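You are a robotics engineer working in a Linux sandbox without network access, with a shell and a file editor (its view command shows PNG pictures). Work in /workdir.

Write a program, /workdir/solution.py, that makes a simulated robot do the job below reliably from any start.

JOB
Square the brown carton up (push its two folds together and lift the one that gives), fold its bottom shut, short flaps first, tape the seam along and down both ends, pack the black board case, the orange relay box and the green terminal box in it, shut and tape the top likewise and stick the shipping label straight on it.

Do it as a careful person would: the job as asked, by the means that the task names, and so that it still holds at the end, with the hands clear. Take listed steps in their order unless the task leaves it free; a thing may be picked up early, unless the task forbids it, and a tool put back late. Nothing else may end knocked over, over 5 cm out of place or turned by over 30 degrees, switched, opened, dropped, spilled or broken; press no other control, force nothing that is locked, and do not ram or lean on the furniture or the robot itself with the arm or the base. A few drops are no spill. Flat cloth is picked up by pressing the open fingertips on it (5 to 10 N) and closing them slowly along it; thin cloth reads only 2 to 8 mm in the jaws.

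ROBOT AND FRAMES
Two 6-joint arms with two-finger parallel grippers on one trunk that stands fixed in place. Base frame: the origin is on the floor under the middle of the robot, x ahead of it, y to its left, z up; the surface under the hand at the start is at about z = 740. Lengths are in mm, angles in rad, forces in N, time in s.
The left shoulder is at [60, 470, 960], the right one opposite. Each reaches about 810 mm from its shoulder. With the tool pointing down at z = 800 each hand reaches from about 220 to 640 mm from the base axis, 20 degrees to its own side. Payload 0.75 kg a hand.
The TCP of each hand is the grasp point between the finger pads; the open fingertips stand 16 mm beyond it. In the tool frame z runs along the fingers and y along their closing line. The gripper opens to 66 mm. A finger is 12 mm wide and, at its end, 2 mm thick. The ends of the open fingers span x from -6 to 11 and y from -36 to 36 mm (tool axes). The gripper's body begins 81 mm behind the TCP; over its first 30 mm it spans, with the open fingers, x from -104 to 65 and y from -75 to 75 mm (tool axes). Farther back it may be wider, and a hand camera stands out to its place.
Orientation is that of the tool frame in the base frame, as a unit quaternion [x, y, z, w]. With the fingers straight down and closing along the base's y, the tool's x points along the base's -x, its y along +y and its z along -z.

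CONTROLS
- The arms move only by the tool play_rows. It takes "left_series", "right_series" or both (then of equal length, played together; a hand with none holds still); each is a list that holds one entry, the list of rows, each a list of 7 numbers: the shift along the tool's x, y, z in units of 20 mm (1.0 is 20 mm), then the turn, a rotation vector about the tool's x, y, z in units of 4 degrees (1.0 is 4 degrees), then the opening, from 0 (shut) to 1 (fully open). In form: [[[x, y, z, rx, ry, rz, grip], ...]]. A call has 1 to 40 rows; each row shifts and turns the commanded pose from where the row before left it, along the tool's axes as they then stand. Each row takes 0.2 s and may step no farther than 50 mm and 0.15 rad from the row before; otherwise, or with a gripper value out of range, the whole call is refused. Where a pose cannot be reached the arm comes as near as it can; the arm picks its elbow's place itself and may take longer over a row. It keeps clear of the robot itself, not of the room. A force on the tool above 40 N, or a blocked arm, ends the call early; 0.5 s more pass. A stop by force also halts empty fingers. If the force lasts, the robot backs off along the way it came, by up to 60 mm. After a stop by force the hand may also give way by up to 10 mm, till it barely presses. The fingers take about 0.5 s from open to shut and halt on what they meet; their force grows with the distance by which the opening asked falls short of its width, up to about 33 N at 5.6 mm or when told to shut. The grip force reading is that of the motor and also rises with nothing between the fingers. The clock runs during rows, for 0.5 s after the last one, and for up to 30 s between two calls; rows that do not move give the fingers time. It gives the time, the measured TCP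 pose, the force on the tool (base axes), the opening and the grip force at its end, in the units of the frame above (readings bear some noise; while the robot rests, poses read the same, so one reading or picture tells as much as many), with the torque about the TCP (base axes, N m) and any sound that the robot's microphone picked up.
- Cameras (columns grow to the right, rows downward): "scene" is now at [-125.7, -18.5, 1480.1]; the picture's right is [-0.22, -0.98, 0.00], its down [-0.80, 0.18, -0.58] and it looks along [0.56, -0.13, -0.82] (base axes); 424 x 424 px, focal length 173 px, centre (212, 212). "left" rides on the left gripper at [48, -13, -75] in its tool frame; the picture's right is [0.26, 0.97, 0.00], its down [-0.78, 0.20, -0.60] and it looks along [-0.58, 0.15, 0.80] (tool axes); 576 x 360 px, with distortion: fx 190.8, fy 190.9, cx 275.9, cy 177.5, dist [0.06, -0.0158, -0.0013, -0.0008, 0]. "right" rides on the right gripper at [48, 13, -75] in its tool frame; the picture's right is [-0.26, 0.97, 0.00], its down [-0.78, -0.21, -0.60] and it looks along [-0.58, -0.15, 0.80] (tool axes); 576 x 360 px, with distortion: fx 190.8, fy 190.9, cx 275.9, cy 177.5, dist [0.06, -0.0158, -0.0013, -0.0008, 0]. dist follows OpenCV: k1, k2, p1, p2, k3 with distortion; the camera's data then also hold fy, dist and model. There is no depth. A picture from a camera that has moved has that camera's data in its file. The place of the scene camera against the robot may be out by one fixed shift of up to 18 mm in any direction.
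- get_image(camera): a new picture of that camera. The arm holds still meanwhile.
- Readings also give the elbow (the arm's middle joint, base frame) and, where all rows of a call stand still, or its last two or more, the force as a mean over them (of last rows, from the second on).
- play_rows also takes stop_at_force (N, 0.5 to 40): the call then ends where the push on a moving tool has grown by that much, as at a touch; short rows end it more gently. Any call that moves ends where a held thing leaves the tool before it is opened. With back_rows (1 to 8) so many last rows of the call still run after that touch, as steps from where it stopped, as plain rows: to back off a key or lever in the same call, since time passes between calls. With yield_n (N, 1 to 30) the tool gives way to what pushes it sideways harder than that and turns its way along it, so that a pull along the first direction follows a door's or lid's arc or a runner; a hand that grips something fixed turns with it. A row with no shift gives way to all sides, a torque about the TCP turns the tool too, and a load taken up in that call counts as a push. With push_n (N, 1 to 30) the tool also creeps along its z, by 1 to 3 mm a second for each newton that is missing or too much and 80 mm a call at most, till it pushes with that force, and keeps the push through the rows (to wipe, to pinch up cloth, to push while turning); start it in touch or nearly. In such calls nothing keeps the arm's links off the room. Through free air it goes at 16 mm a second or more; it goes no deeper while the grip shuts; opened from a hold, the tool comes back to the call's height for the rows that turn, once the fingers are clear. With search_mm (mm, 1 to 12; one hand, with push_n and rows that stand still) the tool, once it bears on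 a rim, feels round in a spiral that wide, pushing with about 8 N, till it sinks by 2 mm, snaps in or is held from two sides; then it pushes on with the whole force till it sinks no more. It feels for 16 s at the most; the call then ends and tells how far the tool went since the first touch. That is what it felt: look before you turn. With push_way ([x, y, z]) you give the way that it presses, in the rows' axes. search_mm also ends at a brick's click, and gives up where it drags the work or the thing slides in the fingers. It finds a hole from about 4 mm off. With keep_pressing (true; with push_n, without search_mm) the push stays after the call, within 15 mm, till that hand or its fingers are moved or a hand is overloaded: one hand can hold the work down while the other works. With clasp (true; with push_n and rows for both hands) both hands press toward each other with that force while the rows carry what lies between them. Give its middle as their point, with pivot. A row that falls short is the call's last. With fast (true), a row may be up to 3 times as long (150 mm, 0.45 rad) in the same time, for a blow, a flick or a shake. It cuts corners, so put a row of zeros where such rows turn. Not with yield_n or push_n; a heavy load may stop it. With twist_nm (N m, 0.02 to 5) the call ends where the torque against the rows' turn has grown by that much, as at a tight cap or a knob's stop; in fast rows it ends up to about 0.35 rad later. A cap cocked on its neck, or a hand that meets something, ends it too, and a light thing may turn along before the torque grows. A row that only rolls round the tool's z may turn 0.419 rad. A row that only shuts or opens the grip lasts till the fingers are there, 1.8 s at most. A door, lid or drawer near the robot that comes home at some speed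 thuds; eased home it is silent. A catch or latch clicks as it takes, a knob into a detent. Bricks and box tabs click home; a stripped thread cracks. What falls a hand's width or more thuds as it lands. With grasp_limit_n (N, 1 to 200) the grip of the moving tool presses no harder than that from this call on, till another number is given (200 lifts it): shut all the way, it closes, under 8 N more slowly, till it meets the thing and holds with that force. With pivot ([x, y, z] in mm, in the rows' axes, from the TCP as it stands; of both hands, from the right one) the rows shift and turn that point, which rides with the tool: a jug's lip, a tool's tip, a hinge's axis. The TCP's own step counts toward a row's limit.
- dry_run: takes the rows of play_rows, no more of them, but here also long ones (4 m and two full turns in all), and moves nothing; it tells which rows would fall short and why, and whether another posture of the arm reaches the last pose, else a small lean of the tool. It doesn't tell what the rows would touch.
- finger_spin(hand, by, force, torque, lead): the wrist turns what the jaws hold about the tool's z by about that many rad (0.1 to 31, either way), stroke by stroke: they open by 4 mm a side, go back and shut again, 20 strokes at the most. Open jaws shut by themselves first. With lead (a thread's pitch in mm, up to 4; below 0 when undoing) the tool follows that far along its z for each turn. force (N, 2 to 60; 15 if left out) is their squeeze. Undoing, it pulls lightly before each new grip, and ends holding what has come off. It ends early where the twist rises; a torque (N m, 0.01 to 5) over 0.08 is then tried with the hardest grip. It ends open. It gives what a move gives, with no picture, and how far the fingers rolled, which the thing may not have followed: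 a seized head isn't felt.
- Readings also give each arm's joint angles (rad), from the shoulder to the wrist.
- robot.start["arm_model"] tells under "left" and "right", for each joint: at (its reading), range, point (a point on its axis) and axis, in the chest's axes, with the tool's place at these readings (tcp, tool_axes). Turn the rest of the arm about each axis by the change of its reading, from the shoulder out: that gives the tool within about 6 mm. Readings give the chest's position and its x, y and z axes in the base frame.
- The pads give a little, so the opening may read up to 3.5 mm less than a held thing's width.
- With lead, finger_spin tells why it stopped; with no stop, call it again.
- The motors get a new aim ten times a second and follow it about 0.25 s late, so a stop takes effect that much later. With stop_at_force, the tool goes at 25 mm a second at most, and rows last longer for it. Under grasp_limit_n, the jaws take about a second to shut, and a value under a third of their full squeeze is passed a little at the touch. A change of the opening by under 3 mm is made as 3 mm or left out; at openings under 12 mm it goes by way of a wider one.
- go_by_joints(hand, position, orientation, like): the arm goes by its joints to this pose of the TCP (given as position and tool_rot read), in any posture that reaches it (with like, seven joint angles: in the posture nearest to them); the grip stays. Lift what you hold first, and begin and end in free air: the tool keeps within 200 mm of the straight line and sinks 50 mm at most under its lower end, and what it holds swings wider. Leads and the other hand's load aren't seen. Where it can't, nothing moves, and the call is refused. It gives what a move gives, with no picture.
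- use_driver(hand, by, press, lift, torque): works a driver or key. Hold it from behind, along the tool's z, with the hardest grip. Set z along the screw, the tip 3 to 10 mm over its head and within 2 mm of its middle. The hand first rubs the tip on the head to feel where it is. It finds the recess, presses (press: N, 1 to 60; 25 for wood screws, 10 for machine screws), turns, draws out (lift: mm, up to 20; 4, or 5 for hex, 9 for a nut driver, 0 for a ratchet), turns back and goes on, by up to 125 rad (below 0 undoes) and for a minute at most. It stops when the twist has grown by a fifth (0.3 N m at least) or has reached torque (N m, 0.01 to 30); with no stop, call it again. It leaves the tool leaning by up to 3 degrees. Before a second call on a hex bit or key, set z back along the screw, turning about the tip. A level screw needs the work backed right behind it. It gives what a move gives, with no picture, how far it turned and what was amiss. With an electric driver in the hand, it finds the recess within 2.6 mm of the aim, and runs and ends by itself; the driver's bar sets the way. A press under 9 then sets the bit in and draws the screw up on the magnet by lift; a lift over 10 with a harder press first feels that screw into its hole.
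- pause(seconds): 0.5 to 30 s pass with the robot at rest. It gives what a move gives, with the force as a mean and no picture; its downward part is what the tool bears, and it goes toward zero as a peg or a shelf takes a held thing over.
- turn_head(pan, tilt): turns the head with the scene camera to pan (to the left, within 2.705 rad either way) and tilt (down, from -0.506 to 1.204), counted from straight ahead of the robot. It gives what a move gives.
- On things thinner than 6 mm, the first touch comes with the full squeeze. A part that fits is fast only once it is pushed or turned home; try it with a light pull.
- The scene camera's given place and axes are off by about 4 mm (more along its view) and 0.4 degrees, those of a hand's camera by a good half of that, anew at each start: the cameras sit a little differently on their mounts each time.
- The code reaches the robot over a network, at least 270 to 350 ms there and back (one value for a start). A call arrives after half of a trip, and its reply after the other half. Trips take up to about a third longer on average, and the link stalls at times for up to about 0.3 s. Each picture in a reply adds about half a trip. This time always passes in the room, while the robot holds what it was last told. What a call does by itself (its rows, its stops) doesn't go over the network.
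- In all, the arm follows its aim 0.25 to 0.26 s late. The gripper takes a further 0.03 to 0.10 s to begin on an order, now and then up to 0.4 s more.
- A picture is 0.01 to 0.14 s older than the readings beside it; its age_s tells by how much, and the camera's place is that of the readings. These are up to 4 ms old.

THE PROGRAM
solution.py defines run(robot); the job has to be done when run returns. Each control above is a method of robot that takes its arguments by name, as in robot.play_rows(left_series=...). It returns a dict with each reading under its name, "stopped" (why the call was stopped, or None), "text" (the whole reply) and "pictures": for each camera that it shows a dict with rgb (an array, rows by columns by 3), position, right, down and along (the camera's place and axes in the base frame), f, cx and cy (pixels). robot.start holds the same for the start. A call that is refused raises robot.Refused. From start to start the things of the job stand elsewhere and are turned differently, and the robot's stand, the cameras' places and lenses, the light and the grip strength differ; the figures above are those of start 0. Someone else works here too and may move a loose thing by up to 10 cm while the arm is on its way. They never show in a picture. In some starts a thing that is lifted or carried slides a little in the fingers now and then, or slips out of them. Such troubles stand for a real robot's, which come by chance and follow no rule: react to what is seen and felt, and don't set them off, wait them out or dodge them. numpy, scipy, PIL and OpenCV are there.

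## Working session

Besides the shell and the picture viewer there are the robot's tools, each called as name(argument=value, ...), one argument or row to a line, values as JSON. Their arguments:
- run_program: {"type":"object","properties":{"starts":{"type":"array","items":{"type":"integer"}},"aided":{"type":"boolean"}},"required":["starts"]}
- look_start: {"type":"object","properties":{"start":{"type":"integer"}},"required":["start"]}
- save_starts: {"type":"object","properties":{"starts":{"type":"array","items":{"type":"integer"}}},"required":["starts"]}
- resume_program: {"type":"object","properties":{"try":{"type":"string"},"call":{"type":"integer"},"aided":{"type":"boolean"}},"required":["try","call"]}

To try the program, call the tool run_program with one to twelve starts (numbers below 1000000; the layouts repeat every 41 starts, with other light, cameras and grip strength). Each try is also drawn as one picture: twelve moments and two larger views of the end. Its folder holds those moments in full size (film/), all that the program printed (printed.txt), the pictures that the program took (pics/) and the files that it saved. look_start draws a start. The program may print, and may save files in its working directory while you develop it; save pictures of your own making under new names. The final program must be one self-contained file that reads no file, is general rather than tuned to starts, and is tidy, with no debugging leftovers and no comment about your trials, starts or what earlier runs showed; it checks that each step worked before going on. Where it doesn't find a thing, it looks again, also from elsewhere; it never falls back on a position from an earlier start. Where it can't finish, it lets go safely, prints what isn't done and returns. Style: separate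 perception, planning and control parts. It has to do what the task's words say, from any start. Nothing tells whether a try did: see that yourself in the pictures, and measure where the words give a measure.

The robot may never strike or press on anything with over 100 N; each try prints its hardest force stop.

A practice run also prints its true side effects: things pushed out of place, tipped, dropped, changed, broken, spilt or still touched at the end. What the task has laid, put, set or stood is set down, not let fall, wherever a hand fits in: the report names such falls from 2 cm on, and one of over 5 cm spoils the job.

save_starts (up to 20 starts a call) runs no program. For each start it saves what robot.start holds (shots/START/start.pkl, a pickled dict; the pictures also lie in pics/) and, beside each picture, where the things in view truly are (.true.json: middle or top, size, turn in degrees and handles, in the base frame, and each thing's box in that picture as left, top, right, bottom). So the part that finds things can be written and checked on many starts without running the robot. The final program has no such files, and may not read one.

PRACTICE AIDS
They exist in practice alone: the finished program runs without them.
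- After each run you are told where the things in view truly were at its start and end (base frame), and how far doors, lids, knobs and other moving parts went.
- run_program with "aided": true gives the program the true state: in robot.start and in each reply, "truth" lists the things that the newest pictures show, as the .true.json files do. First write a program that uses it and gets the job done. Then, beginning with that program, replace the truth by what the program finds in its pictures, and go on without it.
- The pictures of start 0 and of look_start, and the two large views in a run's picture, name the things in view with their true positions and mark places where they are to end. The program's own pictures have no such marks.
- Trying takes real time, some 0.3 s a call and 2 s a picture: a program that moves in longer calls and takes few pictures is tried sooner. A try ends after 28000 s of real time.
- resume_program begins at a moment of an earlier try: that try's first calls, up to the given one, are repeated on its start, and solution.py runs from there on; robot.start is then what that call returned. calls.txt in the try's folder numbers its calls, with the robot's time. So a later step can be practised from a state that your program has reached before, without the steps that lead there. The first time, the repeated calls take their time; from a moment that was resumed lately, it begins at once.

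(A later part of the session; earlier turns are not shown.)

```bash
cd /workdir && ./lg 65 e | grep -v "heard: \(rip\|snap\)" | cut -c1-190
```

```text
03:20:18
== 065_start1
@1 find the other things (#42, 121 s, cpu 8)
* layout (405 -190 -68) (385 -180 -65) (385 -255 -110)
@2 square the carton up (#49, 121 s, cpu 14)
*70 closely green(479 -55 148) err(-50 -0 -2) NO f0.02
*71 thing green(479 -55 148) err(-50 -0 -2) NO s0.52 s0.52 s0.52 s0.49 s0.30
*99 closely orange(305 -72 3) err(2 -5 2) NO f0.43
@5 tape its bottom (#223, 539 s, cpu 40)
@6 turn it over (#310, 769 s, cpu 47)
*312 thing tape(458 -638 -8) NO s0.71 s0.47 s0.43 s0.58 s0.71 4s
*318 thing orange(603 -168 -2) err(0 -7 -1) NO s0.28 s0.35 s0.28 s0.44 s0.47
*319 thing orange(603 -168 -2) err(0 -7 -1) NO s0.28 s0.35 s0.28 s0.44 s0.47
! at turn_over:2331
! Trouble: the carton has not turned over
@6 turn it over (#352, 899 s, cpu 58)
*372 thing orange(607 -171 -2) err(4 -10 -1) NO s0.63 s0.35 s0.62 s0.62 s0.48
*373 thing orange(607 -171 -2) err(4 -10 -1) NO s0.63 s0.35 s0.62 s0.62 s0.48
@7 open it wide (#401, 1025 s, cpu 70)
!#414 auto pictures
!#415 R(446 -221 932) e(12 0 21)4 F(0 -1 4) |carton (319 -302 867) y-61 t91 stopped in row 3 (right hand): the force on the tool passed its limit
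!#418 auto pictures
! at play:1745 < settle:1782 < move:1769 < perform:1936 < bring_carton:2242 < open_wide:2338
! Trouble: a move ended early: stopped in row 3 (right hand): the force on the tool passed its limit at 44 N (the readings are from after the stop); the commanded pose is now the measured on
@7 open it wide (#423, 1070 s, cpu 71)
!#435 auto pictures
!#436 R(446 -219 932) e(9 1 21)4 F(1 -1 4) |carton (321 -302 867) y-61 t91 stopped in row 3 (right hand): the force on the tool passed its limit
!#439 auto pictures
! at play:1745 < settle:1782 < move:1769 < perform:1936 < bring_carton:2242 < open_wide:2338
! Trouble: a move ended early: stopped in row 3 (right hand): the force on the tool passed its limit at 45 N (the readings are from after the stop); the commanded pose is now the measured on
@7 open it wide (#444, 1106 s, cpu 72)
!#453 auto pictures
!#454 R(449 -219 932) e(11 0 21)4 F(2 -0 3) stopped in row 3 (right hand): the force on the tool passed its limit
!#457 auto pictures
! at play:1745 < settle:1782 < move:1769 < perform:1936 < bring_carton:2242 < open_wide:2338
! Trouble: a move ended early: stopped in row 3 (right hand): the force on the tool passed its limit at 42 N (the readings are from after the stop); the commanded pose is now the measured on
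@7 open it wide (#462, 1138 s, cpu 73)
!#471 auto pictures
!#472 R(450 -218 932) e(10 0 21)4 F(1 0 3) stopped in row 3 (right hand): the force on the tool passed its limit
!#475 auto pictures
! at play:1745 < settle:1782 < move:1769 < perform:1936 < bring_carton:2242 < open_wide:2338
! Trouble: a move ended early: stopped in row 3 (right hand): the force on the tool passed its limit at 42 N (the readings are from after the stop); the commanded pose is now the measured on
! Not done: open it wide; pack the black board case; pack the orange relay box; pack the green terminal box; fold its top shut; tape its top; put the tape gun back; stick the label on; clear
@end (#480, 1170 s, cpu 74)
== 065_start13
@1 find the other things (#41, 124 s, cpu 8)
* layout (405 -190 -68) (395 -190 -65) (385 -255 -110)
@5 tape its bottom (#196, 473 s, cpu 30)
*202 closely tape(621 -651 -5) err(-3 -4 -1) NO f0.46
*219 closely tape(465 -642 -10) err(-2 -5 -1) NO f0.44
@6 turn it over (#303, 750 s, cpu 46)
*307 thing orange(438 70 30) err(2 0 0) NO s0.41 s0.41 s0.55 s0.41 s0.51
! at turn_over:2331
! Trouble: the carton has not turned over
@8 pack the black board case (#366, 913 s, cpu 52)
*394 closely black(350 -38 156) err(1 -1 0) NO f0.29
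@9 pack the orange relay box (#417, 1035 s, cpu 57)
*421 closely orange(438 70 30) err(2 0 0) NO f0.32
*422 thing orange(438 70 30) err(2 0 0) NO s0.59 s0.59 s0.59 s0.57 s0.39
*426 closely orange(438 70 30) err(2 0 0) NO f0.38
*427 thing orange(438 70 30) err(2 0 0) NO s0.59 s0.58 s0.58 s0.58 s0.39
*432 closely orange(438 70 30) err(2 0 0) NO f0.30
*433 thing orange(438 70 30) err(2 0 0) NO s0.59 s0.59 s0.59 s0.57 s0.40
*440 closely orange(438 70 30) err(2 0 0) NO f0.34
*441 thing orange(438 70 30) err(2 0 0) NO s0.59 s0.59 s0.59 s0.57 s0.39
! at aim:2064 < aim_at:2067 < pick_box:2102 < move_box:2132 < pack:2351
! Trouble: a thing does not stay in its place
@9 pack the orange relay box (#447, 1113 s, cpu 65)
*454 closely orange(438 70 30) err(2 0 0) NO f0.33
*455 thing orange(438 70 30) err(2 0 0) NO s0.59 s0.56 s0.58 s0.58 s0.39
*460 closely orange(438 70 30) err(2 0 0) NO f0.38
*461 thing orange(438 70 30) err(2 0 0) NO s0.58 s0.56 s0.58 s0.58 s0.38
*468 closely orange(438 70 30) err(2 0 0) NO f0.34
*469 thing orange(438 70 30) err(2 0 0) NO s0.59 s0.59 s0.59 s0.55 s0.39
*476 closely orange(438 70 30) err(2 0 0) NO f0.33
*477 thing orange(438 70 30) err(2 0 0) NO s0.59 s0.59 s0.59 s0.57 s0.39
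! at aim:2064 < aim_at:2067 < pick_box:2102 < move_box:2132 < pack:2351
! Trouble: a thing does not stay in its place
@9 pack the orange relay box (#483, 1199 s, cpu 75)
*490 closely orange(438 70 31) err(2 0 1) NO f0.35
*491 thing orange(438 70 31) err(2 0 1) NO s0.58 s0.57 s0.58 s0.58 s0.39
*498 closely orange(438 70 30) err(2 0 0) NO f0.34
*499 thing orange(438 70 30) err(2 0 0) NO s0.59 s0.59 s0.59 s0.57 s0.39
*504 closely orange(438 70 30) err(2 0 0) NO f0.34
*505 thing orange(438 70 30) err(2 0 0) NO s0.59 s0.58 s0.58 s0.57 s0.39
*512 closely orange(438 70 30) err(2 0 0) NO f0.39
*513 thing orange(438 70 30) err(2 0 0) NO s0.58 s0.58 s0.58 s0.58 s0.39
! at aim:2064 < aim_at:2067 < pick_box:2102 < move_box:2132 < pack:2351
! Trouble: a thing does not stay in its place
@9 pack the orange relay box (#519, 1286 s, cpu 84)
*524 closely orange(438 70 30) err(2 0 0) NO f0.32
*525 thing orange(438 70 30) err(2 0 0) NO s0.59 s0.58 s0.58 s0.57 s0.39
*530 closely orange(438 70 30) err(2 0 0) NO f0.34
*531 thing orange(438 70 30) err(2 0 0) NO s0.59 s0.59 s0.59 s0.58 s0.39
*537 closely orange(438 70 30) err(2 0 0) NO f0.36
*538 thing orange(438 70 30) err(2 0 0) NO s0.59 s0.59 s0.59 s0.55 s0.39
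*544 closely orange(438 70 30) err(2 0 0) NO f0.33
*545 thing orange(438 70 30) err(2 0 0) NO s0.59 s0.56 s0.58 s0.58 s0.38
! at aim:2064 < aim_at:2067 < pick_box:2102 < move_box:2132 < pack:2351
! Trouble: a thing does not stay in its place
! Not done: pack the orange relay box; pack the green terminal box; fold its top shut; tape its top; put the tape gun back; stick the label on; clear the hands
@end (#551, 1367 s, cpu 93)
== 065_start14
@1 find the other things (#42, 120 s, cpu 12)
* layout (405 -190 -68) (385 -180 -65) (385 -255 -110)
@2 square the carton up (#50, 138 s, cpu 17)
*89 thing orange(460 30 180) err(2 -14 0) NO s0.71 s0.48 s0.71 s0.38 s0.50
*90 thing orange(460 30 180) err(2 -14 0) NO s0.71 s0.49 s0.71 s0.37 s0.50
*111 thing orange(462 34 -0) err(4 -10 -0) NO s0.71 s0.48 s0.71 s0.50 s0.50
*112 thing orange(462 34 -0) err(4 -10 -0) NO s0.71 s0.49 s0.71 s0.50 s0.50
! Trouble: there is no clear way for the right arm
*129 closely green(441 -56 -4) err(-86 2 3) NO f0.04
*130 thing green(441 -56 -4) err(-86 2 3) NO s0.33 s0.52 s0.51 s0.46 s0.40
*137 closely green(526 -68 -5) err(-1 -10 2) NO f0.54
*138 thing green(526 -68 -5) err(-1 -10 2) NO s0.56 s0.52 s0.56 s0.43 s0.38
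*180 thing orange(463 34 -0) err(5 -10 -0) NO s0.70 s0.48 s0.70 s0.42 s0.50
*181 thing orange(463 34 -0) err(5 -10 -0) NO s0.71 s0.49 s0.71 s0.43 s0.50
*186 thing green(535 -27 62) err(-1 -11 0) NO s0.39 s0.52 s0.39 s0.50 s0.52
*205 thing orange(462 35 -0) err(4 -9 -0) NO s0.70 s0.48 s0.70 s0.42 s0.50
*206 thing orange(462 35 -0) err(4 -9 -0) NO s0.71 s0.49 s0.71 s0.41 s0.50
*211 thing green(533 -28 60) err(-3 -12 -2) NO s0.35 s0.51 s0.49 s0.52 s0.51
@5 tape its bottom (#308, 793 s, cpu 72)
@7 open it wide (#398, 1032 s, cpu 79)
!#411 auto pictures
!#412 R(437 -130 932) e(9 -1 21)3 F(-5 -3 2) stopped in row 3 (right hand): the force on the tool passed its limit
!#415 auto pictures
! at play:1745 < settle:1782 < move:1769 < perform:1936 < bring_carton:2242 < open_wide:2338
! Trouble: a move ended early: stopped in row 3 (right hand): the force on the tool passed its limit at 40 N (the readings are from after the stop); the commanded pose is now the measured on
@7 open it wide (#420, 1072 s, cpu 80)
!#430 auto pictures
!#434 auto pictures
!#435 R(440 -126 931) e(8 0 20)3 F(-4 -2 2) stopped in row 2 (right hand): the force on the tool passed its limit
!#438 auto pictures
! at play:1745 < settle:1782 < move:1769 < perform:1936 < bring_carton:2242 < open_wide:2338
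! Trouble: a move ended early: stopped in row 2 (right hand): the force on the tool passed its limit at 46 N (the readings are from after the stop); the commanded pose is now the measured on
!#442 auto pictures
@7 open it wide (#446, 1109 s, cpu 81)
!#455 auto pictures
!#456 R(439 -132 932) e(10 -2 21)3 F(-4 -3 2) stopped in row 3 (right hand): the force on the tool passed its limit
!#459 auto pictures
! at play:1745 < settle:1782 < move:1769 < perform:1936 < bring_carton:2242 < open_wide:2338
! Trouble: a move ended early: stopped in row 3 (right hand): the force on the tool passed its limit at 40 N (the readings are from after the stop); the commanded pose is now the measured on
@7 open it wide (#464, 1140 s, cpu 82)
!#476 auto pictures
!#477 R(440 -128 931) e(9 -1 20)3 F(-4 -3 2) stopped in row 3 (right hand): the force on the tool passed its limit
!#480 auto pictures
! at play:1745 < settle:1782 < move:1769 < perform:1936 < bring_carton:2242 < open_wide:2338
! Trouble: a move ended early: stopped in row 3 (right hand): the force on the tool passed its limit at 40 N (the readings are from after the stop); the commanded pose is now the measured on
! Not done: open it wide; pack the black board case; pack the orange relay box; pack the green terminal box; fold its top shut; tape its top; put the tape gun back; stick the label on; clear
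@end (#485, 1176 s, cpu 83)
== 065_start19
@1 find the other things (#41, 122 s, cpu 8)
* layout (405 -190 -68) (385 -180 -65) (385 -255 -110)
@2 square the carton up (#48, 122 s, cpu 15)
*114 thing orange(420 70 31) err(-2 -2 0) NO s0.72 s0.72 s0.72 s0.41 s0.59
*115 thing orange(420 70 31) err(-2 -2 0) NO s0.72 s0.72 s0.72 s0.42 s0.59
@5 tape its bottom (#209, 527 s, cpu 38)
! at lay_tape:2312 < tape:2291
! Trouble: the tape does not take
@5 tape its bottom (#297, 754 s, cpu 46)
!#309 auto pictures
@7 open it wide (#401, 1013 s, cpu 55)
!#413 auto pictures
!#417 auto pictures
!#418 R(440 -129 932) e(11 -1 21)3 F(1 1 3) |carton (315 -205 866) y-64 t91 stopped in row 2 (right hand): the force on the tool passed its limit
!#421 auto pictures
! at play:1745 < settle:1782 < move:1769 < perform:1936 < bring_carton:2242 < open_wide:2338
! Trouble: a move ended early: stopped in row 2 (right hand): the force on the tool passed its limit at 45 N (the readings are from after the stop); the commanded pose is now the measured on
!#425 auto pictures
@7 open it wide (#429, 1055 s, cpu 56)
!#438 auto pictures
!#439 R(436 -132 933) e(11 -0 22)4 F(-0 0 3) stopped in row 3 (right hand): the force on the tool passed its limit
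!#442 auto pictures
! at play:1745 < settle:1782 < move:1769 < perform:1936 < bring_carton:2242 < open_wide:2338
! Trouble: a move ended early: stopped in row 3 (right hand): the force on the tool passed its limit at 40 N (the readings are from after the stop); the commanded pose is now the measured on
@7 open it wide (#447, 1085 s, cpu 57)
!#456 auto pictures
!#460 auto pictures
!#461 R(439 -130 932) e(9 -1 21)3 F(1 0 4) stopped in row 3 (right hand): the force on the tool passed its limit
!#464 auto pictures
! at play:1745 < settle:1782 < move:1769 < perform:1936 < bring_carton:2242 < open_wide:2338
! Trouble: a move ended early: stopped in row 3 (right hand): the force on the tool passed its limit at 48 N (the readings are from after the stop); the commanded pose is now the measured on
!#468 auto pictures
@7 open it wide (#472, 1120 s, cpu 58)
!#481 auto pictures
!#482 R(435 -135 932) e(11 -1 21)4 F(2 0 4) stopped in row 3 (right hand): the force on the tool passed its limit
!#485 auto pictures
! at play:1745 < settle:1782 < move:1769 < perform:1936 < bring_carton:2242 < open_wide:2338
! Trouble: a move ended early: stopped in row 3 (right hand): the force on the tool passed its limit at 40 N (the readings are from after the stop); the commanded pose is now the measured on
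! Not done: open it wide; pack the black board case; pack the orange relay box; pack the green terminal box; fold its top shut; tape its top; put the tape gun back; stick the label on; clear
@end (#490, 1151 s, cpu 58)
== 065_start2
@1 find the other things (#42, 130 s, cpu 8)
* layout (405 -130 -72) (385 -170 -65) (385 -255 -110)
@4 fold its bottom shut (#149, 354 s, cpu 26)
!#182 L(390 -48 927) e(-1 -18 -46)3 F(-5 10 -1) |carton (295 -203 865) y-54 t90 BB=-0 LB=90 RB=90 stopped in row 7 (left hand): the force on the tool passed its limit a
!#185 auto pictures
! at play:1745 < move:1767 < perform:1936 < run:1940 < shut:2264
! Trouble: a move ended early: stopped in row 7 (left hand): the force on the tool passed its limit at 40 N (the readings are from after the stop); the commanded pose is now the measured one
!#189 auto pictures
@4 fold its bottom shut (#193, 449 s, cpu 28)
!#200 auto pictures
!#227 auto pictures
!#237 auto pictures
!#248 auto pictures
@5 tape its bottom (#265, 577 s, cpu 31)
*273 closely tape(461 -621 -10) err(2 0 -1) NO f0.51
@6 turn it over (#356, 814 s, cpu 38)
*378 thing green(498 110 104) NO s0.43 s0.47 s0.47 s0.50 s0.38
@8 pack the black board case (#439, 1008 s, cpu 51)
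*444 closely black(461 257 63) err(-2 1 0) NO f0.30
!#469 R(378 -30 1084) e(-106 483 -132)139 F(-9 -9 -6) |black (327 88 753) y-51 t180 heard: thud stopped in row 9 (right hand): the held thing left the tool; the comma
!#472 auto pictures
! at play:1745 < swing:1788 < travel:1911 < approach:1931 < aim:2059 < aim_at_carton:2070 < pack:2354
! Trouble: a move ended early: stopped in row 9 (right hand): the held thing left the tool; the commanded pose is now the measured one
@8 pack the black board case (#477, 1087 s, cpu 53)
*479 thing black NO s0.64 s0.51 s0.51 s0.53
*480 thing black NO s0.64 s0.51 s0.51 s0.53
*484 thing black NO s0.51 s0.51 s0.36 s0.25
*487 thing black NO s0.53 s0.31 s0.31 s0.00
*490 thing black NO s0.54 s0.42 s0.42 s0.15
*494 thing black NO s0.39 s0.27 s0.28 s0.10
*497 thing black NO s0.00 s0.37 s0.34 s0.64
*500 thing black NO s0.00 s0.00 s0.41 s0.33
! at find:2030 < find_thing:2038 < move_box:2122 < pack:2351
! Trouble: the black board case is not to be seen
@8 pack the black board case (#505, 1164 s, cpu 67)
*507 thing black NO s0.64 s0.51 s0.51 s0.53
*508 thing black NO s0.64 s0.51 s0.51 s0.53
*512 thing black NO s0.54 s0.54 s0.36 s0.25
*515 thing black NO s0.56 s0.43 s0.43 s0.00
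*518 thing black NO s0.53 s0.39 s0.39 s0.15
*522 thing black NO s0.40 s0.27 s0.28 s0.13
*525 thing black NO s0.00 s0.37 s0.35 s0.64
*528 thing black NO s0.00 s0.00 s0.40 s0.33
! at find:2030 < find_thing:2038 < move_box:2122 < pack:2351
! Trouble: the black board case is not to be seen
@8 pack the black board case (#533, 1241 s, cpu 81)
*535 thing black NO s0.64 s0.51 s0.51 s0.53
*536 thing black NO s0.64 s0.51 s0.51 s0.53
*540 thing black NO s0.53 s0.53 s0.35 s0.31
*543 thing black NO s0.53 s0.36 s0.36 s0.00
*546 thing black NO s0.53 s0.39 s0.39 s0.15
*550 thing black NO s0.38 s0.27 s0.27 s0.11
*553 thing black NO s0.00 s0.37 s0.34 s0.64
*556 thing black NO s0.00 s0.08 s0.42 s0.32
! at find:2030 < find_thing:2038 < move_box:2122 < pack:2351
! Trouble: the black board case is not to be seen
! Not done: pack the black board case; pack the orange relay box; pack the green terminal box; fold its top shut; tape its top; put the tape gun back; stick the label on; clear the hands
@end (#561, 1318 s, cpu 94)
== 065_start25
@1 find the other things (#43, 125 s, cpu 8)
* layout (405 -190 -68) (425 -190 -65) (385 -255 -110)
@2 square the carton up (#50, 125 s, cpu 32)
*77 closely black(486 20 69) err(-4 -4 -1) NO f0.48
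@5 tape its bottom (#241, 596 s, cpu 53)
*248 closely tape(500 -661 -9) err(-4 -7 -0) NO f0.55
@7 open it wide (#330, 827 s, cpu 61)
!#340 R(476 -133 929) e(5 -3 18)2 F(-0 -1 3) |carton (352 -216 864) y-60 t90 stopped in row 3 (right hand): the force on the tool passed its limit
!#343 auto pictures
! at play:1745 < settle:1782 < move:1769 < perform:1936 < bring_carton:2242 < open_wide:2338
! Trouble: a move ended early: stopped in row 3 (right hand): the force on the tool passed its limit at 41 N (the readings are from after the stop); the commanded pose is now the measured on
!#347 auto pictures
@7 open it wide (#351, 865 s, cpu 62)
!#361 auto pictures
!#363 R(474 -134 931) e(7 -0 20)3 F(4 2 5) stopped in row 3 (right hand): the force on the tool passed its limit
!#366 auto pictures
! at play:1745 < settle:1782 < move:1769 < perform:1936 < bring_carton:2242 < open_wide:2338
! Trouble: a move ended early: stopped in row 3 (right hand): the force on the tool passed its limit at 42 N (the readings are from after the stop); the commanded pose is now the measured on
!#370 auto pictures
@7 open it wide (#374, 900 s, cpu 63)
!#383 auto pictures
!#387 auto pictures
!#388 R(472 -138 931) e(7 -2 20)3 F(3 0 5) stopped in row 3 (right hand): the force on the tool passed its limit
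!#391 auto pictures
! at play:1745 < settle:1782 < move:1769 < perform:1936 < bring_carton:2242 < open_wide:2338
! Trouble: a move ended early: stopped in row 3 (right hand): the force on the tool passed its limit at 44 N (the readings are from after the stop); the commanded pose is now the measured on
!#395 auto pictures
@7 open it wide (#399, 934 s, cpu 63)
!#408 auto pictures
!#410 R(470 -138 930) e(7 -1 19)3 F(1 -0 4) stopped in row 3 (right hand): the force on the tool passed its limit
!#413 auto pictures
! at play:1745 < settle:1782 < move:1769 < perform:1936 < bring_carton:2242 < open_wide:2338
! Trouble: a move ended early: stopped in row 3 (right hand): the force on the tool passed its limit at 42 N (the readings are from after the stop); the commanded pose is now the measured on
!#417 auto pictures
! Not done: open it wide; pack the black board case; pack the orange relay box; pack the green terminal box; fold its top shut; tape its top; put the tape gun back; stick the label on; clear
@end (#421, 966 s, cpu 64)
== 065_start27
@1 find the other things (#42, 112 s, cpu 8)
* layout (405 -210 -64) (385 -180 -65) (385 -255 -110)
@5 tape its bottom (#232, 538 s, cpu 37)
@6 turn it over (#332, 794 s, cpu 45)
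*335 thing black(582 120 124) err(-1 6 1) NO s0.55 s0.61 s0.40 s0.48 s0.50
! at turn_over:2331
! Trouble: the carton has not turned over
@9 pack the orange relay box (#452, 1091 s, cpu 55)
! at planner:2099 < <lambda>:2067 < aim:2061 < aim_at:2067 < pick_box:2102 < move_box:2132 < pack:2351
! Trouble: the orange relay box is out of the left hand's reach
@9 pack the orange relay box (#463, 1122 s, cpu 56)
! at planner:2099 < <lambda>:2067 < aim:2061 < aim_at:2067 < pick_box:2102 < move_box:2132 < pack:2351
! Trouble: the orange relay box is out of the left hand's reach
@9 pack the orange relay box (#471, 1142 s, cpu 57)
! at planner:2099 < <lambda>:2067 < aim:2061 < aim_at:2067 < pick_box:2102 < move_box:2132 < pack:2351
! Trouble: the orange relay box is out of the left hand's reach
@9 pack the orange relay box (#481, 1165 s, cpu 58)
! at planner:2099 < <lambda>:2067 < aim:2061 < aim_at:2067 < pick_box:2102 < move_box:2132 < pack:2351
! Trouble: the orange relay box is out of the left hand's reach
! Not done: pack the orange relay box; pack the green terminal box; fold its top shut; tape its top; put the tape gun back; stick the label on; clear the hands
@end (#489, 1185 s, cpu 59)
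== 065_start3
@1 find the other things (#42, 123 s, cpu 8)
* layout (360 -210 -68) (355 -190 -71) (365 -255 -110)
@2 square the carton up (#50, 138 s, cpu 32)
!#112 R(364 -231 873) e(5 -10 6)1 F(-1 -2 4) |carton (369 -260 742) y-67 t0 Lw=135 stopped in row 20 (right hand): the force on the tool passed its limit
!#115 auto pictures
! at play:1745 < move:1767 < perform:1936 < push_folds:2224 < square_up:2205
! Trouble: a move ended early: stopped in row 20 (right hand): the force on the tool passed its limit at 40 N (the readings are from after the stop); the commanded pose is now the measured o
@5 tape its bottom (#185, 465 s, cpu 58)
*190 closely tape(478 -662 9) err(2 -6 -0) NO f0.54
*262 carton bu (353 -184 -69) a88 (90 90 90 90) err(2 -2 0 0) a87 NO f0.45 s0.47 f0.46
*263 carton bu (353 -184 -69) a88 (90 90 90 90) err(2 -2 0 0) a87 NO f0.44 s0.47 f0.46
! at find:2030 < find_carton:2044 < lay_tape:2304 < tape:2291
! Trouble: the carton is not to be seen
@5 tape its bottom (#276, 709 s, cpu 71)
!#286 auto pictures
*317 carton bu (355 -190 -68) a87 (90 90 90 90) err(3 -2 0 0) a87 NO f0.56 s0.37 f0.56
*318 carton bu (355 -190 -68) a87 (90 90 90 90) err(3 -2 0 0) a87 NO f0.58 s0.37 f0.58
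! at find:2030 < find_carton:2044 < lay_tape:2304 < tape:2291
! Trouble: the carton is not to be seen
@5 tape its bottom (#330, 863 s, cpu 86)
!#341 auto pictures
*347 closely tape(460 -656 -3) err(2 -5 -1) NO f0.51
*419 carton bu (356 -190 -68) a88 (90 90 90 90) err(1 -1 0 0) a88 NO f0.44 s0.47 f0.46
*420 carton bu (356 -190 -68) a88 (90 90 90 90) err(1 -1 0 0) a88 NO f0.44 s0.47 f0.46
! at find:2030 < find_carton:2044 < lay_tape:2304 < tape:2291
! Trouble: the carton is not to be seen
@5 tape its bottom (#433, 1132 s, cpu 108)
!#445 auto pictures
*477 carton bu (359 -196 -68) a88 (90 90 90 90) err(3 -1 0 -0) a87 NO f0.51 s0.38 f0.53
*478 carton bu (359 -196 -68) a88 (90 90 90 90) err(3 -1 0 -0) a87 NO f0.52 s0.38 f0.53
! at find:2030 < find_carton:2044 < lay_tape:2304 < tape:2291
! Trouble: the carton is not to be seen
! Not done: tape its bottom; turn it over; open it wide; pack the black board case; pack the orange relay box; pack the green terminal box; fold its top shut; tape its top; put the tape gun 
@end (#490, 1290 s, cpu 122)
== 065_start5
@1 find the other things (#41, 121 s, cpu 8)
* layout (405 -130 -72) (385 -170 -65) (385 -255 -110)
@2 square the carton up (#48, 121 s, cpu 14)
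*55 closely tape(449 -402 10) err(-4 -6 -1) NO f0.50
@5 tape its bottom (#206, 502 s, cpu 34)
*213 closely tape(463 -613 -8) err(-6 -5 -0) NO f0.44
@7 open it wide (#295, 731 s, cpu 41)
!#307 auto pictures
!#311 auto pictures
!#312 R(447 -117 932) e(7 -2 21)3 F(0 -1 2) stopped in row 3 (right hand): the force on the tool passed its limit
!#315 auto pictures
! at play:1745 < settle:1782 < move:1769 < perform:1936 < bring_carton:2242 < open_wide:2338
! Trouble: a move ended early: stopped in row 3 (right hand): the force on the tool passed its limit at 44 N (the readings are from after the stop); the commanded pose is now the measured on
!#319 auto pictures
@7 open it wide (#323, 773 s, cpu 42)
!#335 auto pictures
!#336 R(448 -119 932) e(9 -1 21)3 F(-2 -1 2) stopped in row 3 (right hand): the force on the tool passed its limit
!#339 auto pictures
! at play:1745 < settle:1782 < move:1769 < perform:1936 < bring_carton:2242 < open_wide:2338
! Trouble: a move ended early: stopped in row 3 (right hand): the force on the tool passed its limit at 40 N (the readings are from after the stop); the commanded pose is now the measured on
@7 open it wide (#344, 806 s, cpu 43)
!#353 auto pictures
!#357 auto pictures
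!#358 R(450 -117 932) e(8 -2 21)3 F(-1 -0 3) stopped in row 3 (right hand): the force on the tool passed its limit
!#361 auto pictures
! at play:1745 < settle:1782 < move:1769 < perform:1936 < bring_carton:2242 < open_wide:2338
! Trouble: a move ended early: stopped in row 3 (right hand): the force on the tool passed its limit at 45 N (the readings are from after the stop); the commanded pose is now the measured on
!#365 auto pictures
@7 open it wide (#369, 839 s, cpu 43)
!#378 auto pictures
!#382 auto pictures
!#386 auto pictures
!#390 auto pictures
! at move:1772 < perform:1936 < bring_carton:2242 < open_wide:2338
! Trouble: the right fingers read 0 mm instead of 3 mm
!#397 auto pictures
! Not done: open it wide; pack the black board case; pack the orange relay box; pack the green terminal box; fold its top shut; tape its top; put the tape gun back; stick the label on; clear
@end (#398, 876 s, cpu 44)
== 065_start8
@1 find the other things (#43, 125 s, cpu 8)
* layout (405 -190 -68) (385 -180 -65) (385 -255 -110)
@2 square the carton up (#50, 125 s, cpu 15)
*57 closely tape(536 -596 -17) err(-5 -1 -0) NO f0.54
!#164 auto pictures
!#168 auto pictures
!#172 auto pictures
! at push_folds:2223 < square_up:2205
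! Trouble: the carton does not give
@2 square the carton up (#176, 428 s, cpu 53)
! at push_folds:2223 < square_up:2205
! Trouble: the carton does not give
@5 tape its bottom (#311, 729 s, cpu 68)
*319 closely tape(464 -638 -10) err(-5 -2 -1) NO f0.49
@7 open it wide (#401, 964 s, cpu 76)
!#415 auto pictures
!#419 auto pictures
!#420 R(443 -126 932) e(10 0 21)3 F(1 -0 4) stopped in row 3 (right hand): the force on the tool passed its limit
!#423 auto pictures
! at play:1745 < settle:1782 < move:1769 < perform:1936 < bring_carton:2242 < open_wide:2338
! Trouble: a move ended early: stopped in row 3 (right hand): the force on the tool passed its limit at 43 N (the readings are from after the stop); the commanded pose is now the measured on
!#427 auto pictures
@7 open it wide (#431, 1009 s, cpu 77)
!#441 auto pictures
!#442 R(441 -130 932) e(11 -0 21)3 F(0 0 3) stopped in row 3 (right hand): the force on the tool passed its limit
!#445 auto pictures
! at play:1745 < settle:1782 < move:1769 < perform:1936 < bring_carton:2242 < open_wide:2338
! Trouble: a move ended early: stopped in row 3 (right hand): the force on the tool passed its limit at 41 N (the readings are from after the stop); the commanded pose is now the measured on
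@7 open it wide (#450, 1040 s, cpu 78)
!#460 auto pictures
!#464 auto pictures
!#465 R(444 -127 932) e(10 -1 21)3 F(-0 -0 4) stopped in row 3 (right hand): the force on the tool passed its limit
!#468 auto pictures
! at play:1745 < settle:1782 < move:1769 < perform:1936 < bring_carton:2242 < open_wide:2338
! Trouble: a move ended early: stopped in row 3 (right hand): the force on the tool passed its limit at 47 N (the readings are from after the stop); the commanded pose is now the measured on
!#472 auto pictures
@7 open it wide (#476, 1074 s, cpu 78)
!#486 auto pictures
!#487 R(441 -131 932) e(11 -1 21)4 F(1 -1 4) stopped in row 3 (right hand): the force on the tool passed its limit
!#490 auto pictures
! at play:1745 < settle:1782 < move:1769 < perform:1936 < bring_carton:2242 < open_wide:2338
! Trouble: a move ended early: stopped in row 3 (right hand): the force on the tool passed its limit at 40 N (the readings are from after the stop); the commanded pose is now the measured on
! Not done: open it wide; pack the black board case; pack the orange relay box; pack the green terminal box; fold its top shut; tape its top; put the tape gun back; stick the label on; clear
@end (#495, 1105 s, cpu 79)
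```

```bash
cd /workdir && ./lg 65_5 s 290 310 | cut -c1-170; ./lg 65_13 s 303 366 | cut -c1-170; cat src/vision.py src/see.py
```

```text
03:20:29
== 065_start5
*294 share right tape 1.0
@6 turn it over (#294, 731 s, cpu 41)
*295 carton up (385 -169 -60) a86 (-2 1 2 -1) err(-1 -5 -74 0) a88 f0.95 f0.95
@7 open it wide (#295, 731 s, cpu 41)
*297 carton up (385 -168 -60) a86 (-3 0 2 -2) err(-1 -4 -74 -0) a88 f0.95 f0.85
*298 carton up (385 -168 -60) a86 (-3 0 2 -2) err(-1 -4 -74 0) a88 f0.94
*302 carton up (385 -168 -60) a86 (-3 0 2 -2) err(-1 -4 -74 0) a88 f0.92
!#307 auto pictures
03:20:29
== 065_start13
*303 share right tape 1.0
@6 turn it over (#303, 750 s, cpu 46)
*304 carton bu (396 -197 -62) a87 (90 90 90 90) err(1 -1 0 -1) a88 f0.98 f0.97
*305 thing tape(461 -643 -7) s0.80 f0.90
*306 thing black(355 124 17) err(1 0 0) s0.84 f0.24
*307 thing orange(438 70 30) err(2 0 0) NO s0.41 s0.41 s0.55 s0.41 s0.51
*310 thing orange(438 70 30) err(2 0 0) s0.77 f0.25
*311 thing green(505 14 63) err(4 -1 1) s0.77 f0.56
*317 carton bu (396 -197 -62) a87 (90 90 90 90) err(1 -1 0 -1) a88 f0.97
*331 carton bu (399 -248 -63) a91 (90 90 90 90) err(-1 -0 74 1) a88 f0.95 f0.95
! at turn_over:2331
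! Trouble: the carton has not turned over
@6 turn it over (#337, 850 s, cpu 50)
*338 carton up (400 -248 -64) a92 (0 2 3 -0) f0.96 f0.96
@7 open it wide (#338, 850 s, cpu 51)
*339 carton up (400 -248 -64) a92 (0 2 3 -0) f0.98 f0.88
*340 carton up (400 -248 -64) a92 (0 2 3 0) f0.98
*344 carton up (400 -248 -64) a92 (-0 2 4 -0) err(1 -0 -0 -0) a88 f0.94
*349 carton up (400 -248 -64) a92 (-0 2 5 0) err(1 -0 -0 0) a88 f0.99
*351 carton up (398 -192 -64) a92 (-0 2 5 -1) err(1 -1 -0 -0) a88 f0.98
*362 carton up (397 -190 -64) a92 (-33 1 3 -1) err(-1 -1 -0 0) a88 f0.77
*364 carton up (384 -256 -111) a92 (-31 2 4 0) err(1 -3 -0 0) a88 f0.85
@8 pack the black board case (#366, 913 s, cpu 52)
# ---------------------------------------------------------------- perception: cameras, outlines and patterns
# For each paint: its colour; the mix of channels that is high on it; the least of that inside and the most outside;
# and how bright what lies outside has to be for an edge to count.
PAINTS = {"card": ((150, 120, 80), (1, 0, -1), 15, 8, 60), "orange": ((190, 105, 30), (1, 0, -2), 25, 25, 45),
          "green": ((35, 125, 60), (-1, 2, -1), 45, 45, 45), "blue": ((30, 80, 140), (0, -2, 2), 36, 38, 0),
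          "tape": ((190, 115, 35), (1, 0, -1), 50, 80, 0),
          "black": ((30, 32, 36), (-0.3, -0.4, -0.3), -70, -50, 0), "white": ((225, 225, 215), (0.3, 0.3, 0.4), 130, 200, 0),
          "print": ((205, 205, 185),), "hub": ((50, 95, 150),), "steel": ((90, 95, 100),), "roller": ((90, 60, 25),),
          "bench": ((125, 150, 162),)}
CORNERS = np.array(list(itertools.product((-1, 1), repeat=3)))
OPPONENTS = np.array([(0.25, 0.25, 0.25), (0.8, 0, -0.8), (-0.5, 1, -0.5)], np.float32).T


class View:
    """A picture and the camera that took it; hidden are blocks that may stand in its way."""

    def __init__(self, picture, mount=Pose(), arm=None, hidden=()):
        self.rgb = cv2.GaussianBlur(np.asarray(picture["rgb"], np.float32), (0, 0), 0.7)
        self.focal = vec(picture["f"], picture.get("fy", picture["f"]))
        self.centre = vec(picture["cx"], picture["cy"])
        self.dist = np.array(picture.get("dist", np.zeros(5)), float)
        self.given = Pose(picture["position"], axes(picture["along"], x=np.array(picture["right"], float)))
        self.camera, self.pose, self.hidden = "scene", self.given @ mount, list(hidden)
        if arm is not None:
            self.camera, self.q_read = arm.hand, arm.q_read
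            self.on_tool = tool_pose(arm.hand, arm.q_read).inv() @ self.given
            self.pose = self.calibrated(arm.zero, mount)

    def coarse(self):
        """The view at half its size, in which the soft edges of what is near the lens are sharp."""
        view = copy.copy(self)
        view.rgb, view.focal, view.centre = cv2.pyrDown(self.rgb), self.focal / 2, self.centre / 2
        return view

    def calibrated(self, zero, mount):
        if self.camera == "scene":
            return self.given @ mount
        return tool_pose(self.camera, self.q_read + zero) @ self.on_tool @ mount

    def project(self, points, pose=None):
        pose = pose or self.pose
        c = (points - pose.p) @ pose.R
        depth = np.maximum(c[..., 2], 1e-3)
        x, y = c[..., 0] / depth, c[..., 1] / depth
        k1, k2, p1, p2, k3 = self.dist
        r2 = np.minimum(x * x + y * y, 4.2)
        gain = 1 + r2 * (k1 + r2 * (k2 + r2 * k3))
        bent = np.stack([x * gain + 2 * p1 * x * y + p2 * (r2 + 2 * x * x),
                         y * gain + p1 * (r2 + 2 * y * y) + 2 * p2 * x * y], -1)
        return np.clip(self.centre + self.focal * bent, -1e4, 1e4)

    def sample(self, uv):
        """The colours at rows of pixels; black outside the picture."""
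        uv = uv.astype(np.float32)
        return cv2.remap(self.rgb, uv[..., 0], uv[..., 1], cv2.INTER_LINEAR)

    def colours(self, points):
        """The colours at these points, and which of them can be seen."""
        rgb = self.sample(self.project(points)[None])[0]
        return rgb, (rgb.max(1) > 35) & ~self.hides(points)

    def hides(self, points):
        return rays_hit(self.hidden, self.pose.p, points.reshape(-1, 3), 1).reshape(points.shape[:-1])

    def from_above(self, height, low, high, scale):
        """The picture as a map of the bench, right for what lies at that height; and each cell's place."""
        x, y = np.meshgrid(np.arange(low[0], high[0], scale), np.arange(low[1], high[1], scale), indexing="ij")
        places = np.stack([x, y, np.full_like(x, height)], -1)
        return self.sample(self.project(places)), places


def rays_hit(blocks, eye, points, limit=np.inf):
    """Whether the rays from the eye through the points meet a block (pose, half size); limit 1 is at the point."""
    hit = np.zeros(len(points), bool)
    for pose, half in blocks:
        origin, way = (eye - pose.p) @ pose.R, (points - eye) @ pose.R
        way[np.abs(way) < 1e-9] = 1e-9
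        a, b = (-half - 1e-3 - origin) / way, (half + 1e-3 - origin) / way
        enter, leave = np.maximum.reduce(list(np.minimum(a, b).T)), np.minimum.reduce(list(np.maximum(a, b).T))
        hit |= (enter < leave) & (enter < limit) & (leave > 0)
    return hit


class Outline:
    """Points on the outline of the blocks of one paint as an eye sees it, each tied to its block."""

    def __init__(self, painted, paint, eye, hidden, spacing):
        self.paint, blocks, found = paint, painted[paint], [np.zeros((0, 14))]
        for index, (pose, half) in enumerate(blocks):
            origin = (eye - pose.p) @ pose.R
            for a, side_b, side_c in itertools.product(range(3), (-1, 1), (-1, 1)):
                b, c = (a + 1) % 3, (a + 2) % 3
                sees_b, sees_c = side_b * origin[b] > half[b], side_c * origin[c] > half[c]
                if half[a] < spacing / 2 or sees_b == sees_c:
                    continue
                count = int(2 * half[a] / spacing)
                local = np.zeros((count, 3))
                local[:, a] = half[a] * ((2 * np.arange(count) + 1) / count - 1)
                local[:, b], local[:, c] = side_b * half[b], side_c * half[c]
                out = np.cross(np.eye(3)[a], local - origin)
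                out *= (np.sign(side_b * out[:, b] + side_c * out[:, c]) / np.linalg.norm(out, axis=1))[:, None]
                shown = c if sees_b else b
                rim = 2 * half[shown] * np.abs(out[:, shown]) * (half[shown] < 2)
                found.append(np.column_stack([np.full(count, index), local, pose @ local, out @ pose.R.T,
                                              np.tile(pose.R[:, a], (count, 1)), rim]))
        found = np.vstack(found)
        points, out = found[:, 4:7], found[:, 7:10]
        distance = np.linalg.norm(points - eye, axis=1)[:, None]
        before = hidden + [item for other in painted if other != paint for item in painted[other]]
        found = found[~(rays_hit(blocks, eye, points + 0.3 * out) | rays_hit(blocks, eye, points + 0.02 * distance * out)
                        | rays_hit(before, eye, points, 0.97))]
        self.index, self.local, self.points = found[:, 0].astype(int), found[:, 1:4], found[:, 4:7]
        self.out, self.along = found[:, 7:10], found[:, 10:13]
        self.rim = found[:, 13]                # how broad a board's cut edge shows beside the point

    def moved(self, painted):
        blocks = painted[self.paint]
        R, p = np.array([pose.R for pose, _ in blocks]), np.array([pose.p for pose, _ in blocks])
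        return np.einsum("nij,nj->ni", R[self.index], self.local) + p[self.index]


def find_edges(view, pose, outline, reach):
    """Near each outline point, the place where its paint ends: pixels, normals, which were found and which in view."""
    _, mix, inside, outside, lit = PAINTS[outline.paint]
    uv = view.project(outline.points, pose)
    tangent = view.project(outline.points + 0.5 * outline.along, pose) - uv
    normal = tangent[:, ::-1] * vec(-1, 1) / (np.linalg.norm(tangent, axis=1)[:, None] + 1e-9)
    normal *= np.sign(((view.project(outline.points + 0.5 * outline.out, pose) - uv) * normal).sum(1))[:, None]
    steps = np.arange(-reach - 3, reach + 3.01, 0.5)
    line = uv[:, None] + normal[:, None] * steps[None, :, None]
    rgb = view.sample(line)
    framed = ((line > 1) & (line < vec(*view.rgb.shape[1::-1]) - 2)).all(2)
    ink, value = np.where(framed, rgb @ vec(*mix), np.nan), rgb.mean(2)
    fall = np.nan_to_num(ink[:, :-4] - ink[:, 4:], nan=-1)
    fall[:, :4] = fall[:, -4:] = -1
    n, i = np.arange(len(uv)), np.clip(fall.argmax(1), 1, fall.shape[1] - 4)
    before, peak, after = fall[n, i - 1], fall[n, i], fall[n, i + 1]
    offset = steps[i + 2] + 0.25 * (before - after) / np.minimum(before - 2 * peak + after, -1e-6)
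    inner, outer = np.maximum(i - 3, 0), i + 7
    in_view = framed[:, len(steps) // 2] & ((outline.points - pose.p) @ pose.R[:, 2] > 20)
    found = (in_view & (peak > 12) & (before > 0) & (after > 0) & (ink[n, inner] > inside) & (ink[n, outer] < outside)
             & (value[n, outer] >= lit))
    return uv + normal * offset[:, None], normal, found, in_view


def fit_outline(views, model, guess, spread, reaches=(12, 8, 5, 3), cameras=None, spacing=6.0):
    """Fit model(parameters) -> painted blocks to the edges in the views; spread is how far each may be off the guess.

    Gives the parameters and, for each view, how many outline points agree and how many are in view."""
    cameras = cameras or (lambda _: [view.pose for view in views])
    guess, spread, x = np.array(guess, float), np.array(spread, float), np.zeros(len(guess))
    for reach in reaches:
        painted, matches = model(guess + x * spread), []
        for number, (view, pose) in enumerate(zip(views, cameras(guess + x * spread))):
            for paint in (paint for paint in painted if len(PAINTS[paint]) > 1):
                outline = Outline(painted, paint, pose.p, view.hidden, spacing)
                if len(outline.points):
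                    pixels = reach if view.camera != "scene" else max(2, reach / 3)
                    uv, normal, found, in_view = find_edges(view, pose, outline, pixels)
                    blur = view.focal[0] * outline.rim / np.linalg.norm(outline.points - pose.p, axis=1)
                    matches.append((number, outline, uv, normal, found / (1 + 2 * blur), in_view))

        def misses(x):
            painted, poses = model(guess + x * spread), cameras(guess + x * spread)
            return [((views[number].project(outline.moved(painted), poses[number]) - uv) * normal).sum(1) * weight
                    for number, outline, uv, normal, weight, _ in matches] + [np.zeros(1)]

        scale = reach / 6
        for _ in range(3):
            miss = np.concatenate(misses(x))
            slopes = np.column_stack([np.concatenate(misses(x + 1e-3 * e)) - miss for e in np.eye(len(x))]) / 1e-3
            trust = 1 / (1 + (miss / scale) ** 2) / (1 + scale) ** 2
            information = slopes.T @ (trust[:, None] * slopes) + np.eye(len(x))
            x = x - np.linalg.solve(information, slopes.T @ (trust * miss) + x)
    counts = np.zeros((len(views), 2), int)
    for miss, (number, *_, weight, in_view) in zip(misses(x), matches):
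        counts[number] += ((np.abs(miss) < 1.5 * weight) & (weight > 0)).sum(), in_view.sum()
    return guess + x * spread, counts


def draw_pattern(painted, eye, centre, scale):
    """The blocks as a map at the centre's height shows them to the eye, on a strip of bench; and where that is drawn."""
    spots = {paint: [eye[:2] + ((corners - eye) * ((centre[2] - eye[2]) / (corners[:, 2:] - eye[2])))[:, :2] - centre[:2]
                     for pose, half in blocks for corners in [pose @ (CORNERS * half)]] for paint, blocks in painted.items()}
    half = (np.abs(np.vstack(sum(spots.values(), []))).max(0) / scale).astype(int) + 5
    canvas = np.zeros((*(3 * (2 * half + 1)), 4), np.float32)
    canvas[..., :3] = PAINTS["bench"][0]
    for paint, hulls in spots.items():
        for spot in hulls:
            cells = np.round(16 * (3 * (spot / scale + half) + 1))[:, ::-1].astype(np.int32)
            cv2.fillConvexPoly(canvas, cv2.convexHull(cells), (*PAINTS[paint][0], 1), shift=4)
    canvas = cv2.GaussianBlur(cv2.resize(canvas, None, fx=1 / 3, fy=1 / 3, interpolation=cv2.INTER_AREA), (0, 0), 4 / scale)
    return canvas[..., :3] @ OPPONENTS, cv2.dilate(np.float32(canvas[..., 3] > 0.3), np.ones((7, 7))), half


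def match_pattern(view, model, height, middle, spread, turns, scale):
    """The place, within spread of the middle, and the turn at which model(x, y, turn) is likest to the view; and how like."""
    patterns = [draw_pattern(model(*middle, turn), view.pose.p, vec(*middle, height), scale) for turn in turns]
    border = np.max([half for *_, half in patterns], axis=0)
    cells = border + np.ceil(spread / scale).astype(int)
    image, places = view.from_above(height, middle - scale * cells, middle + scale * (cells + 0.5), scale)
    image[view.hides(places) | (image.max(2) == 0)] = PAINTS["bench"][0]
    image = image @ OPPONENTS
    best = (None, -1.0)
    for turn, (pattern, mask, half) in zip(turns, patterns):
        (top, left), (bottom, right) = border - half, image.shape[:2] - border + half
        likeness = cv2.matchTemplate(image[top:bottom, left:right], pattern, cv2.TM_CCOEFF_NORMED, mask=mask)
        likeness[~(np.abs(likeness) <= 1)] = 0
        _, peak, _, (column, row) = cv2.minMaxLoc(likeness)
        if peak > best[1]:
            best = (np.r_[middle + scale * (vec(row, column) - cells + border), turn], peak)
    return best


def search(view, model, height, middle, spread, turns):
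    """Where the view shows model(x, y, turn), within spread of the middle, and how like it that is (1 at the most)."""
    place, _ = match_pattern(view, model, height, middle, spread, turns, 5.0)
    place, _ = match_pattern(view, model, height, place[:2], vec(60, 60), turns, 5.0)
    place, _ = match_pattern(view, model, height, place[:2], vec(18, 18), place[2] + np.arange(-12, 13, 4), 3.0)
    return match_pattern(view, model, height, place[:2], vec(6, 6), place[2] + np.arange(-4, 4.1, 1), 2.0)
# ---------------------------------------------------------------- perception: the things on the bench
ZERO_SPREAD = np.radians(vec(2, 2, 2, 4, 3, 3))
MOUNT_SPREAD = vec(2.3, 2.3, 4, 0.25, 0.25, 0.25)
HEAD_SPREAD = vec(11, 11, 12, 0.4, 0.4, 0.4)
WHOLE_BENCH = vec(485, -180), vec(235, 570)    # its middle and half its size
BENCH_PARTS = [(vec(485, y), vec(235, 150)) for y in (240, -40, -320, -600)]
NEARBY = vec(130, 130)


def small_pose(x):
    return Pose(x[:3], from_rotvec(np.radians(x[3:])))


def agreement(counts, least=20):
    """The share of an outline that the views bear out."""
    agree, in_view = counts.sum(0)
    return agree / max(in_view, least)


def calibrate(views, carton):
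    """From views of the flat carton: each camera's joint zeros and mount, the carton, and how well each view agrees."""
    def parts(p):
        return {"left": (p[3:9], small_pose(p[9:15])), "right": (p[15:21], small_pose(p[21:27])), "scene": (None, small_pose(p[27:]))}

    def cameras(p):
        found = parts(p)
        return [view.calibrated(*found[view.camera]) for view in views]

    spread = np.r_[15, 15, 3, ZERO_SPREAD, MOUNT_SPREAD, ZERO_SPREAD, MOUNT_SPREAD, HEAD_SPREAD]
    p, counts = fit_outline(views, lambda p: carton.but(place=p[:3]).painted(), np.r_[carton.place, np.zeros(30)], spread,
                            (36, 28, 20, 14, 10, 6, 4, 3), cameras)
    for view, pose in zip(views, cameras(p)):
        view.pose = pose
    return parts(p), carton.but(place=p[:3]), counts[:, 0] / np.maximum(counts[:, 1], 30)


def other_way_round(flat):
    return flat.but(place=np.r_[(resting(*flat.place) @ (WIDTH * X))[:2], wrap(flat.place[2] + 180)])


def slot_darkness(views, flat):
    """How much darker than the card the views are where the flat carton's slots ought to be."""
    slot = lattice((WIDTH - LENGTH / 2, 0, 1), (60, 115, 12), (12, 0, 1))
    slots, ratios = np.vstack([slot, slot * vec(1, -1, 1)]), [1.0]
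    for view in views:
        rgb, seen = zip(*(view.colours(resting(*flat.place) @ (slots + offset * X)) for offset in (-16, 16, -3, -1, 1, 3)))
        value = np.mean(rgb, axis=2)
        ratios += list((value[2:].min(0) / (value[:2].min(0) + 1))[seen[0] & seen[1]])
    return 1 - np.median(ratios)


def search_carton(view, carton, middle, spread, turns):
    place, likeness = search(view, lambda *p: carton.but(place=p).painted(), carton.pose.p[2], middle, spread, turns)
    return carton.but(place=place), likeness


def fit_carton(views, carton, give=5.0):
    """The carton as the views show it near where it is thought to be, its corner within give degrees; and their agreement."""
    def changed(p):
        return carton.but(place=p[:3], angle=p[3], upper=tuple(p[4:]))

    flaps = np.where((np.array(carton.upper) > 80) | (carton.stance == LYING), 0.1, 6)
    p, counts = fit_outline(views, lambda p: changed(p).painted(), np.r_[carton.place, carton.angle, carton.upper],
                            np.r_[12, 12, 4, give, flaps], (30, 20, 12, 7, 4, 3))
    return changed(p), agreement(counts, 60)


def search_thing(view, shape, middle, spread):
    place, likeness = search(view, lambda *p: shape.painted(resting(*p)), BENCH + 0.8 * shape.size[2], middle, spread,
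                             np.arange(0, shape.period, 12.0))
    return resting(*place), likeness


def fit_thing(views, shape, pose):
    """A thing that lies level, as the views show it near that pose; and their agreement."""
    p, counts = fit_outline(views, lambda p: shape.painted(pose @ Pose((*p[:2], 0), rot(Z, p[2]))), np.zeros(3), vec(5, 5, 4),
                            (20, 14, 9, 6, 4, 3), spacing=4.0)
    return pose @ Pose((*p[:2], 0), rot(Z, p[2])), agreement(counts)


def fit_gun_grip(views, tool, grip):
    """The tool's pose on the gun that it holds; the gun mostly pivots about the closing line. And the views' agreement."""
    last = grip.inv() @ GUN_GRIP
    guess = np.r_[last.p, np.degrees(rotvec(last.R))] * vec(1, 0, 1, 0, 1, 0)
    p, counts = fit_outline(views, lambda p: GUN.painted(tool @ small_pose(p) @ GUN_GRIP.inv()), guess, vec(5, 1, 4, 2, 7, 1),
                            (24, 16, 10, 6, 4, 3), spacing=4.0)
    return GUN_GRIP @ small_pose(p).inv(), agreement(counts)


def share_of(views, points, paint):
    """The share of those points in sight that have the colour of tape, of card or of print; NaN if few are in sight."""
    rgb, seen = (np.concatenate(part) for part in zip(*(view.colours(points) for view in views)))
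    blueness = (rgb[seen, 2] + 1) / (rgb[seen, 0] + 1)
    low, high = {"tape": (0, 0.36), "card": (0.3, 0.75), "print": (0.75, 1.12)}[paint]
    return np.mean((blueness > low) & (blueness < high)) if seen.sum() > len(points) / 4 else np.nan


def tape_spots(carton):
    """Points that the tape has to cover: on the seam, on the left end and on the right end."""
    down = lattice((LENGTH / 2 + BOARD, 0, 1), (-8, 8, 3), (-42, -14, 6))
    return [carton.top @ points for points in (lattice((-100, 100, 21), (-8, 8, 3), (0, 0, 1)), down * vec(-1, 1, 1), down)]


class BenchMap:
    """The bench top as a view shows it round the things on it, given as points, and the leaflet that stands at its back."""
    LOW, HIGH, CELL = vec(100, -1000), vec(900, 550), 5.0

    def __init__(self, view, things):
        rgb, places = view.from_above(BENCH, self.LOW, self.HIGH, self.CELL)
        value = rgb.sum(2) + 1
        tint = (rgb[..., 2] - rgb[..., 0]) / value
        covered = rays_hit([(pose, half + 14) for pose, half in view.hidden], view.pose.p, places.reshape(-1, 3)).reshape(tint.shape)
        x, y = places[..., 0], places[..., 1]
        middle = ~covered & (np.abs(x - 450) < 130) & (np.abs(y + 250) < 420) & (tint > 0.03)
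        bare = (np.abs(tint - np.median(tint[middle])) < 0.042) & (value > 0.5 * np.median(value[middle]))
        other = cv2.morphologyEx(np.uint8(~bare & ~covered), cv2.MORPH_OPEN, np.ones((9, 15))) > 0
        back = other & (x > 520) & (y > -480) & (y < 60)
        foot = x[back].min() if back.any() else self.HIGH[0]
        side = y[back & (x < foot + 70)].max() if back.any() else 0
        self.leaflet = Pose((foot, side - 230, BENCH), rot(Y, 27)) @ Pose((100, 0, 120)), vec(100, 230, 180)
        _, patches = cv2.connectedComponents(cv2.morphologyEx(np.uint8(bare & ~covered), cv2.MORPH_OPEN, np.ones((5, 5))))
        top = places[np.isin(patches, patches[middle & (patches > 0)])]
        self.near, self.left = np.percentile(top[:, 0], 0.5) - 5, max(top[:, 1].max() + 5, things[:, 1].max() - 10)

    def free(self, points):
        """How far each point lies within the bench's near and left edges."""
        return np.minimum(points[:, 0] - self.near, self.left - points[:, 1])


class World:
    """What is known of the bench: the carton, the things that rest on it and the things in the hands."""

    def __init__(self):
        self.carton, self.map = None, None
        self.places = {}                       # a shape's pose
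        self.loads = {}                        # for a hand: a shape and the tool's pose on it

    def blocks(self, *without):
        blocks = [] if self.carton is None or Carton in without else self.carton.blocks()
        return blocks + [item for shape, pose in self.places.items() if shape not in without for item in placed(pose, shape.hull)]

    def load(self, hand, tool, *without):
        """The blocks of what a hand holds when its tool is there."""
        shape, grip = self.loads.get(hand, (None, None))
        return [] if shape is None or shape in without else placed(tool @ grip.inv(), shape.hull)
```

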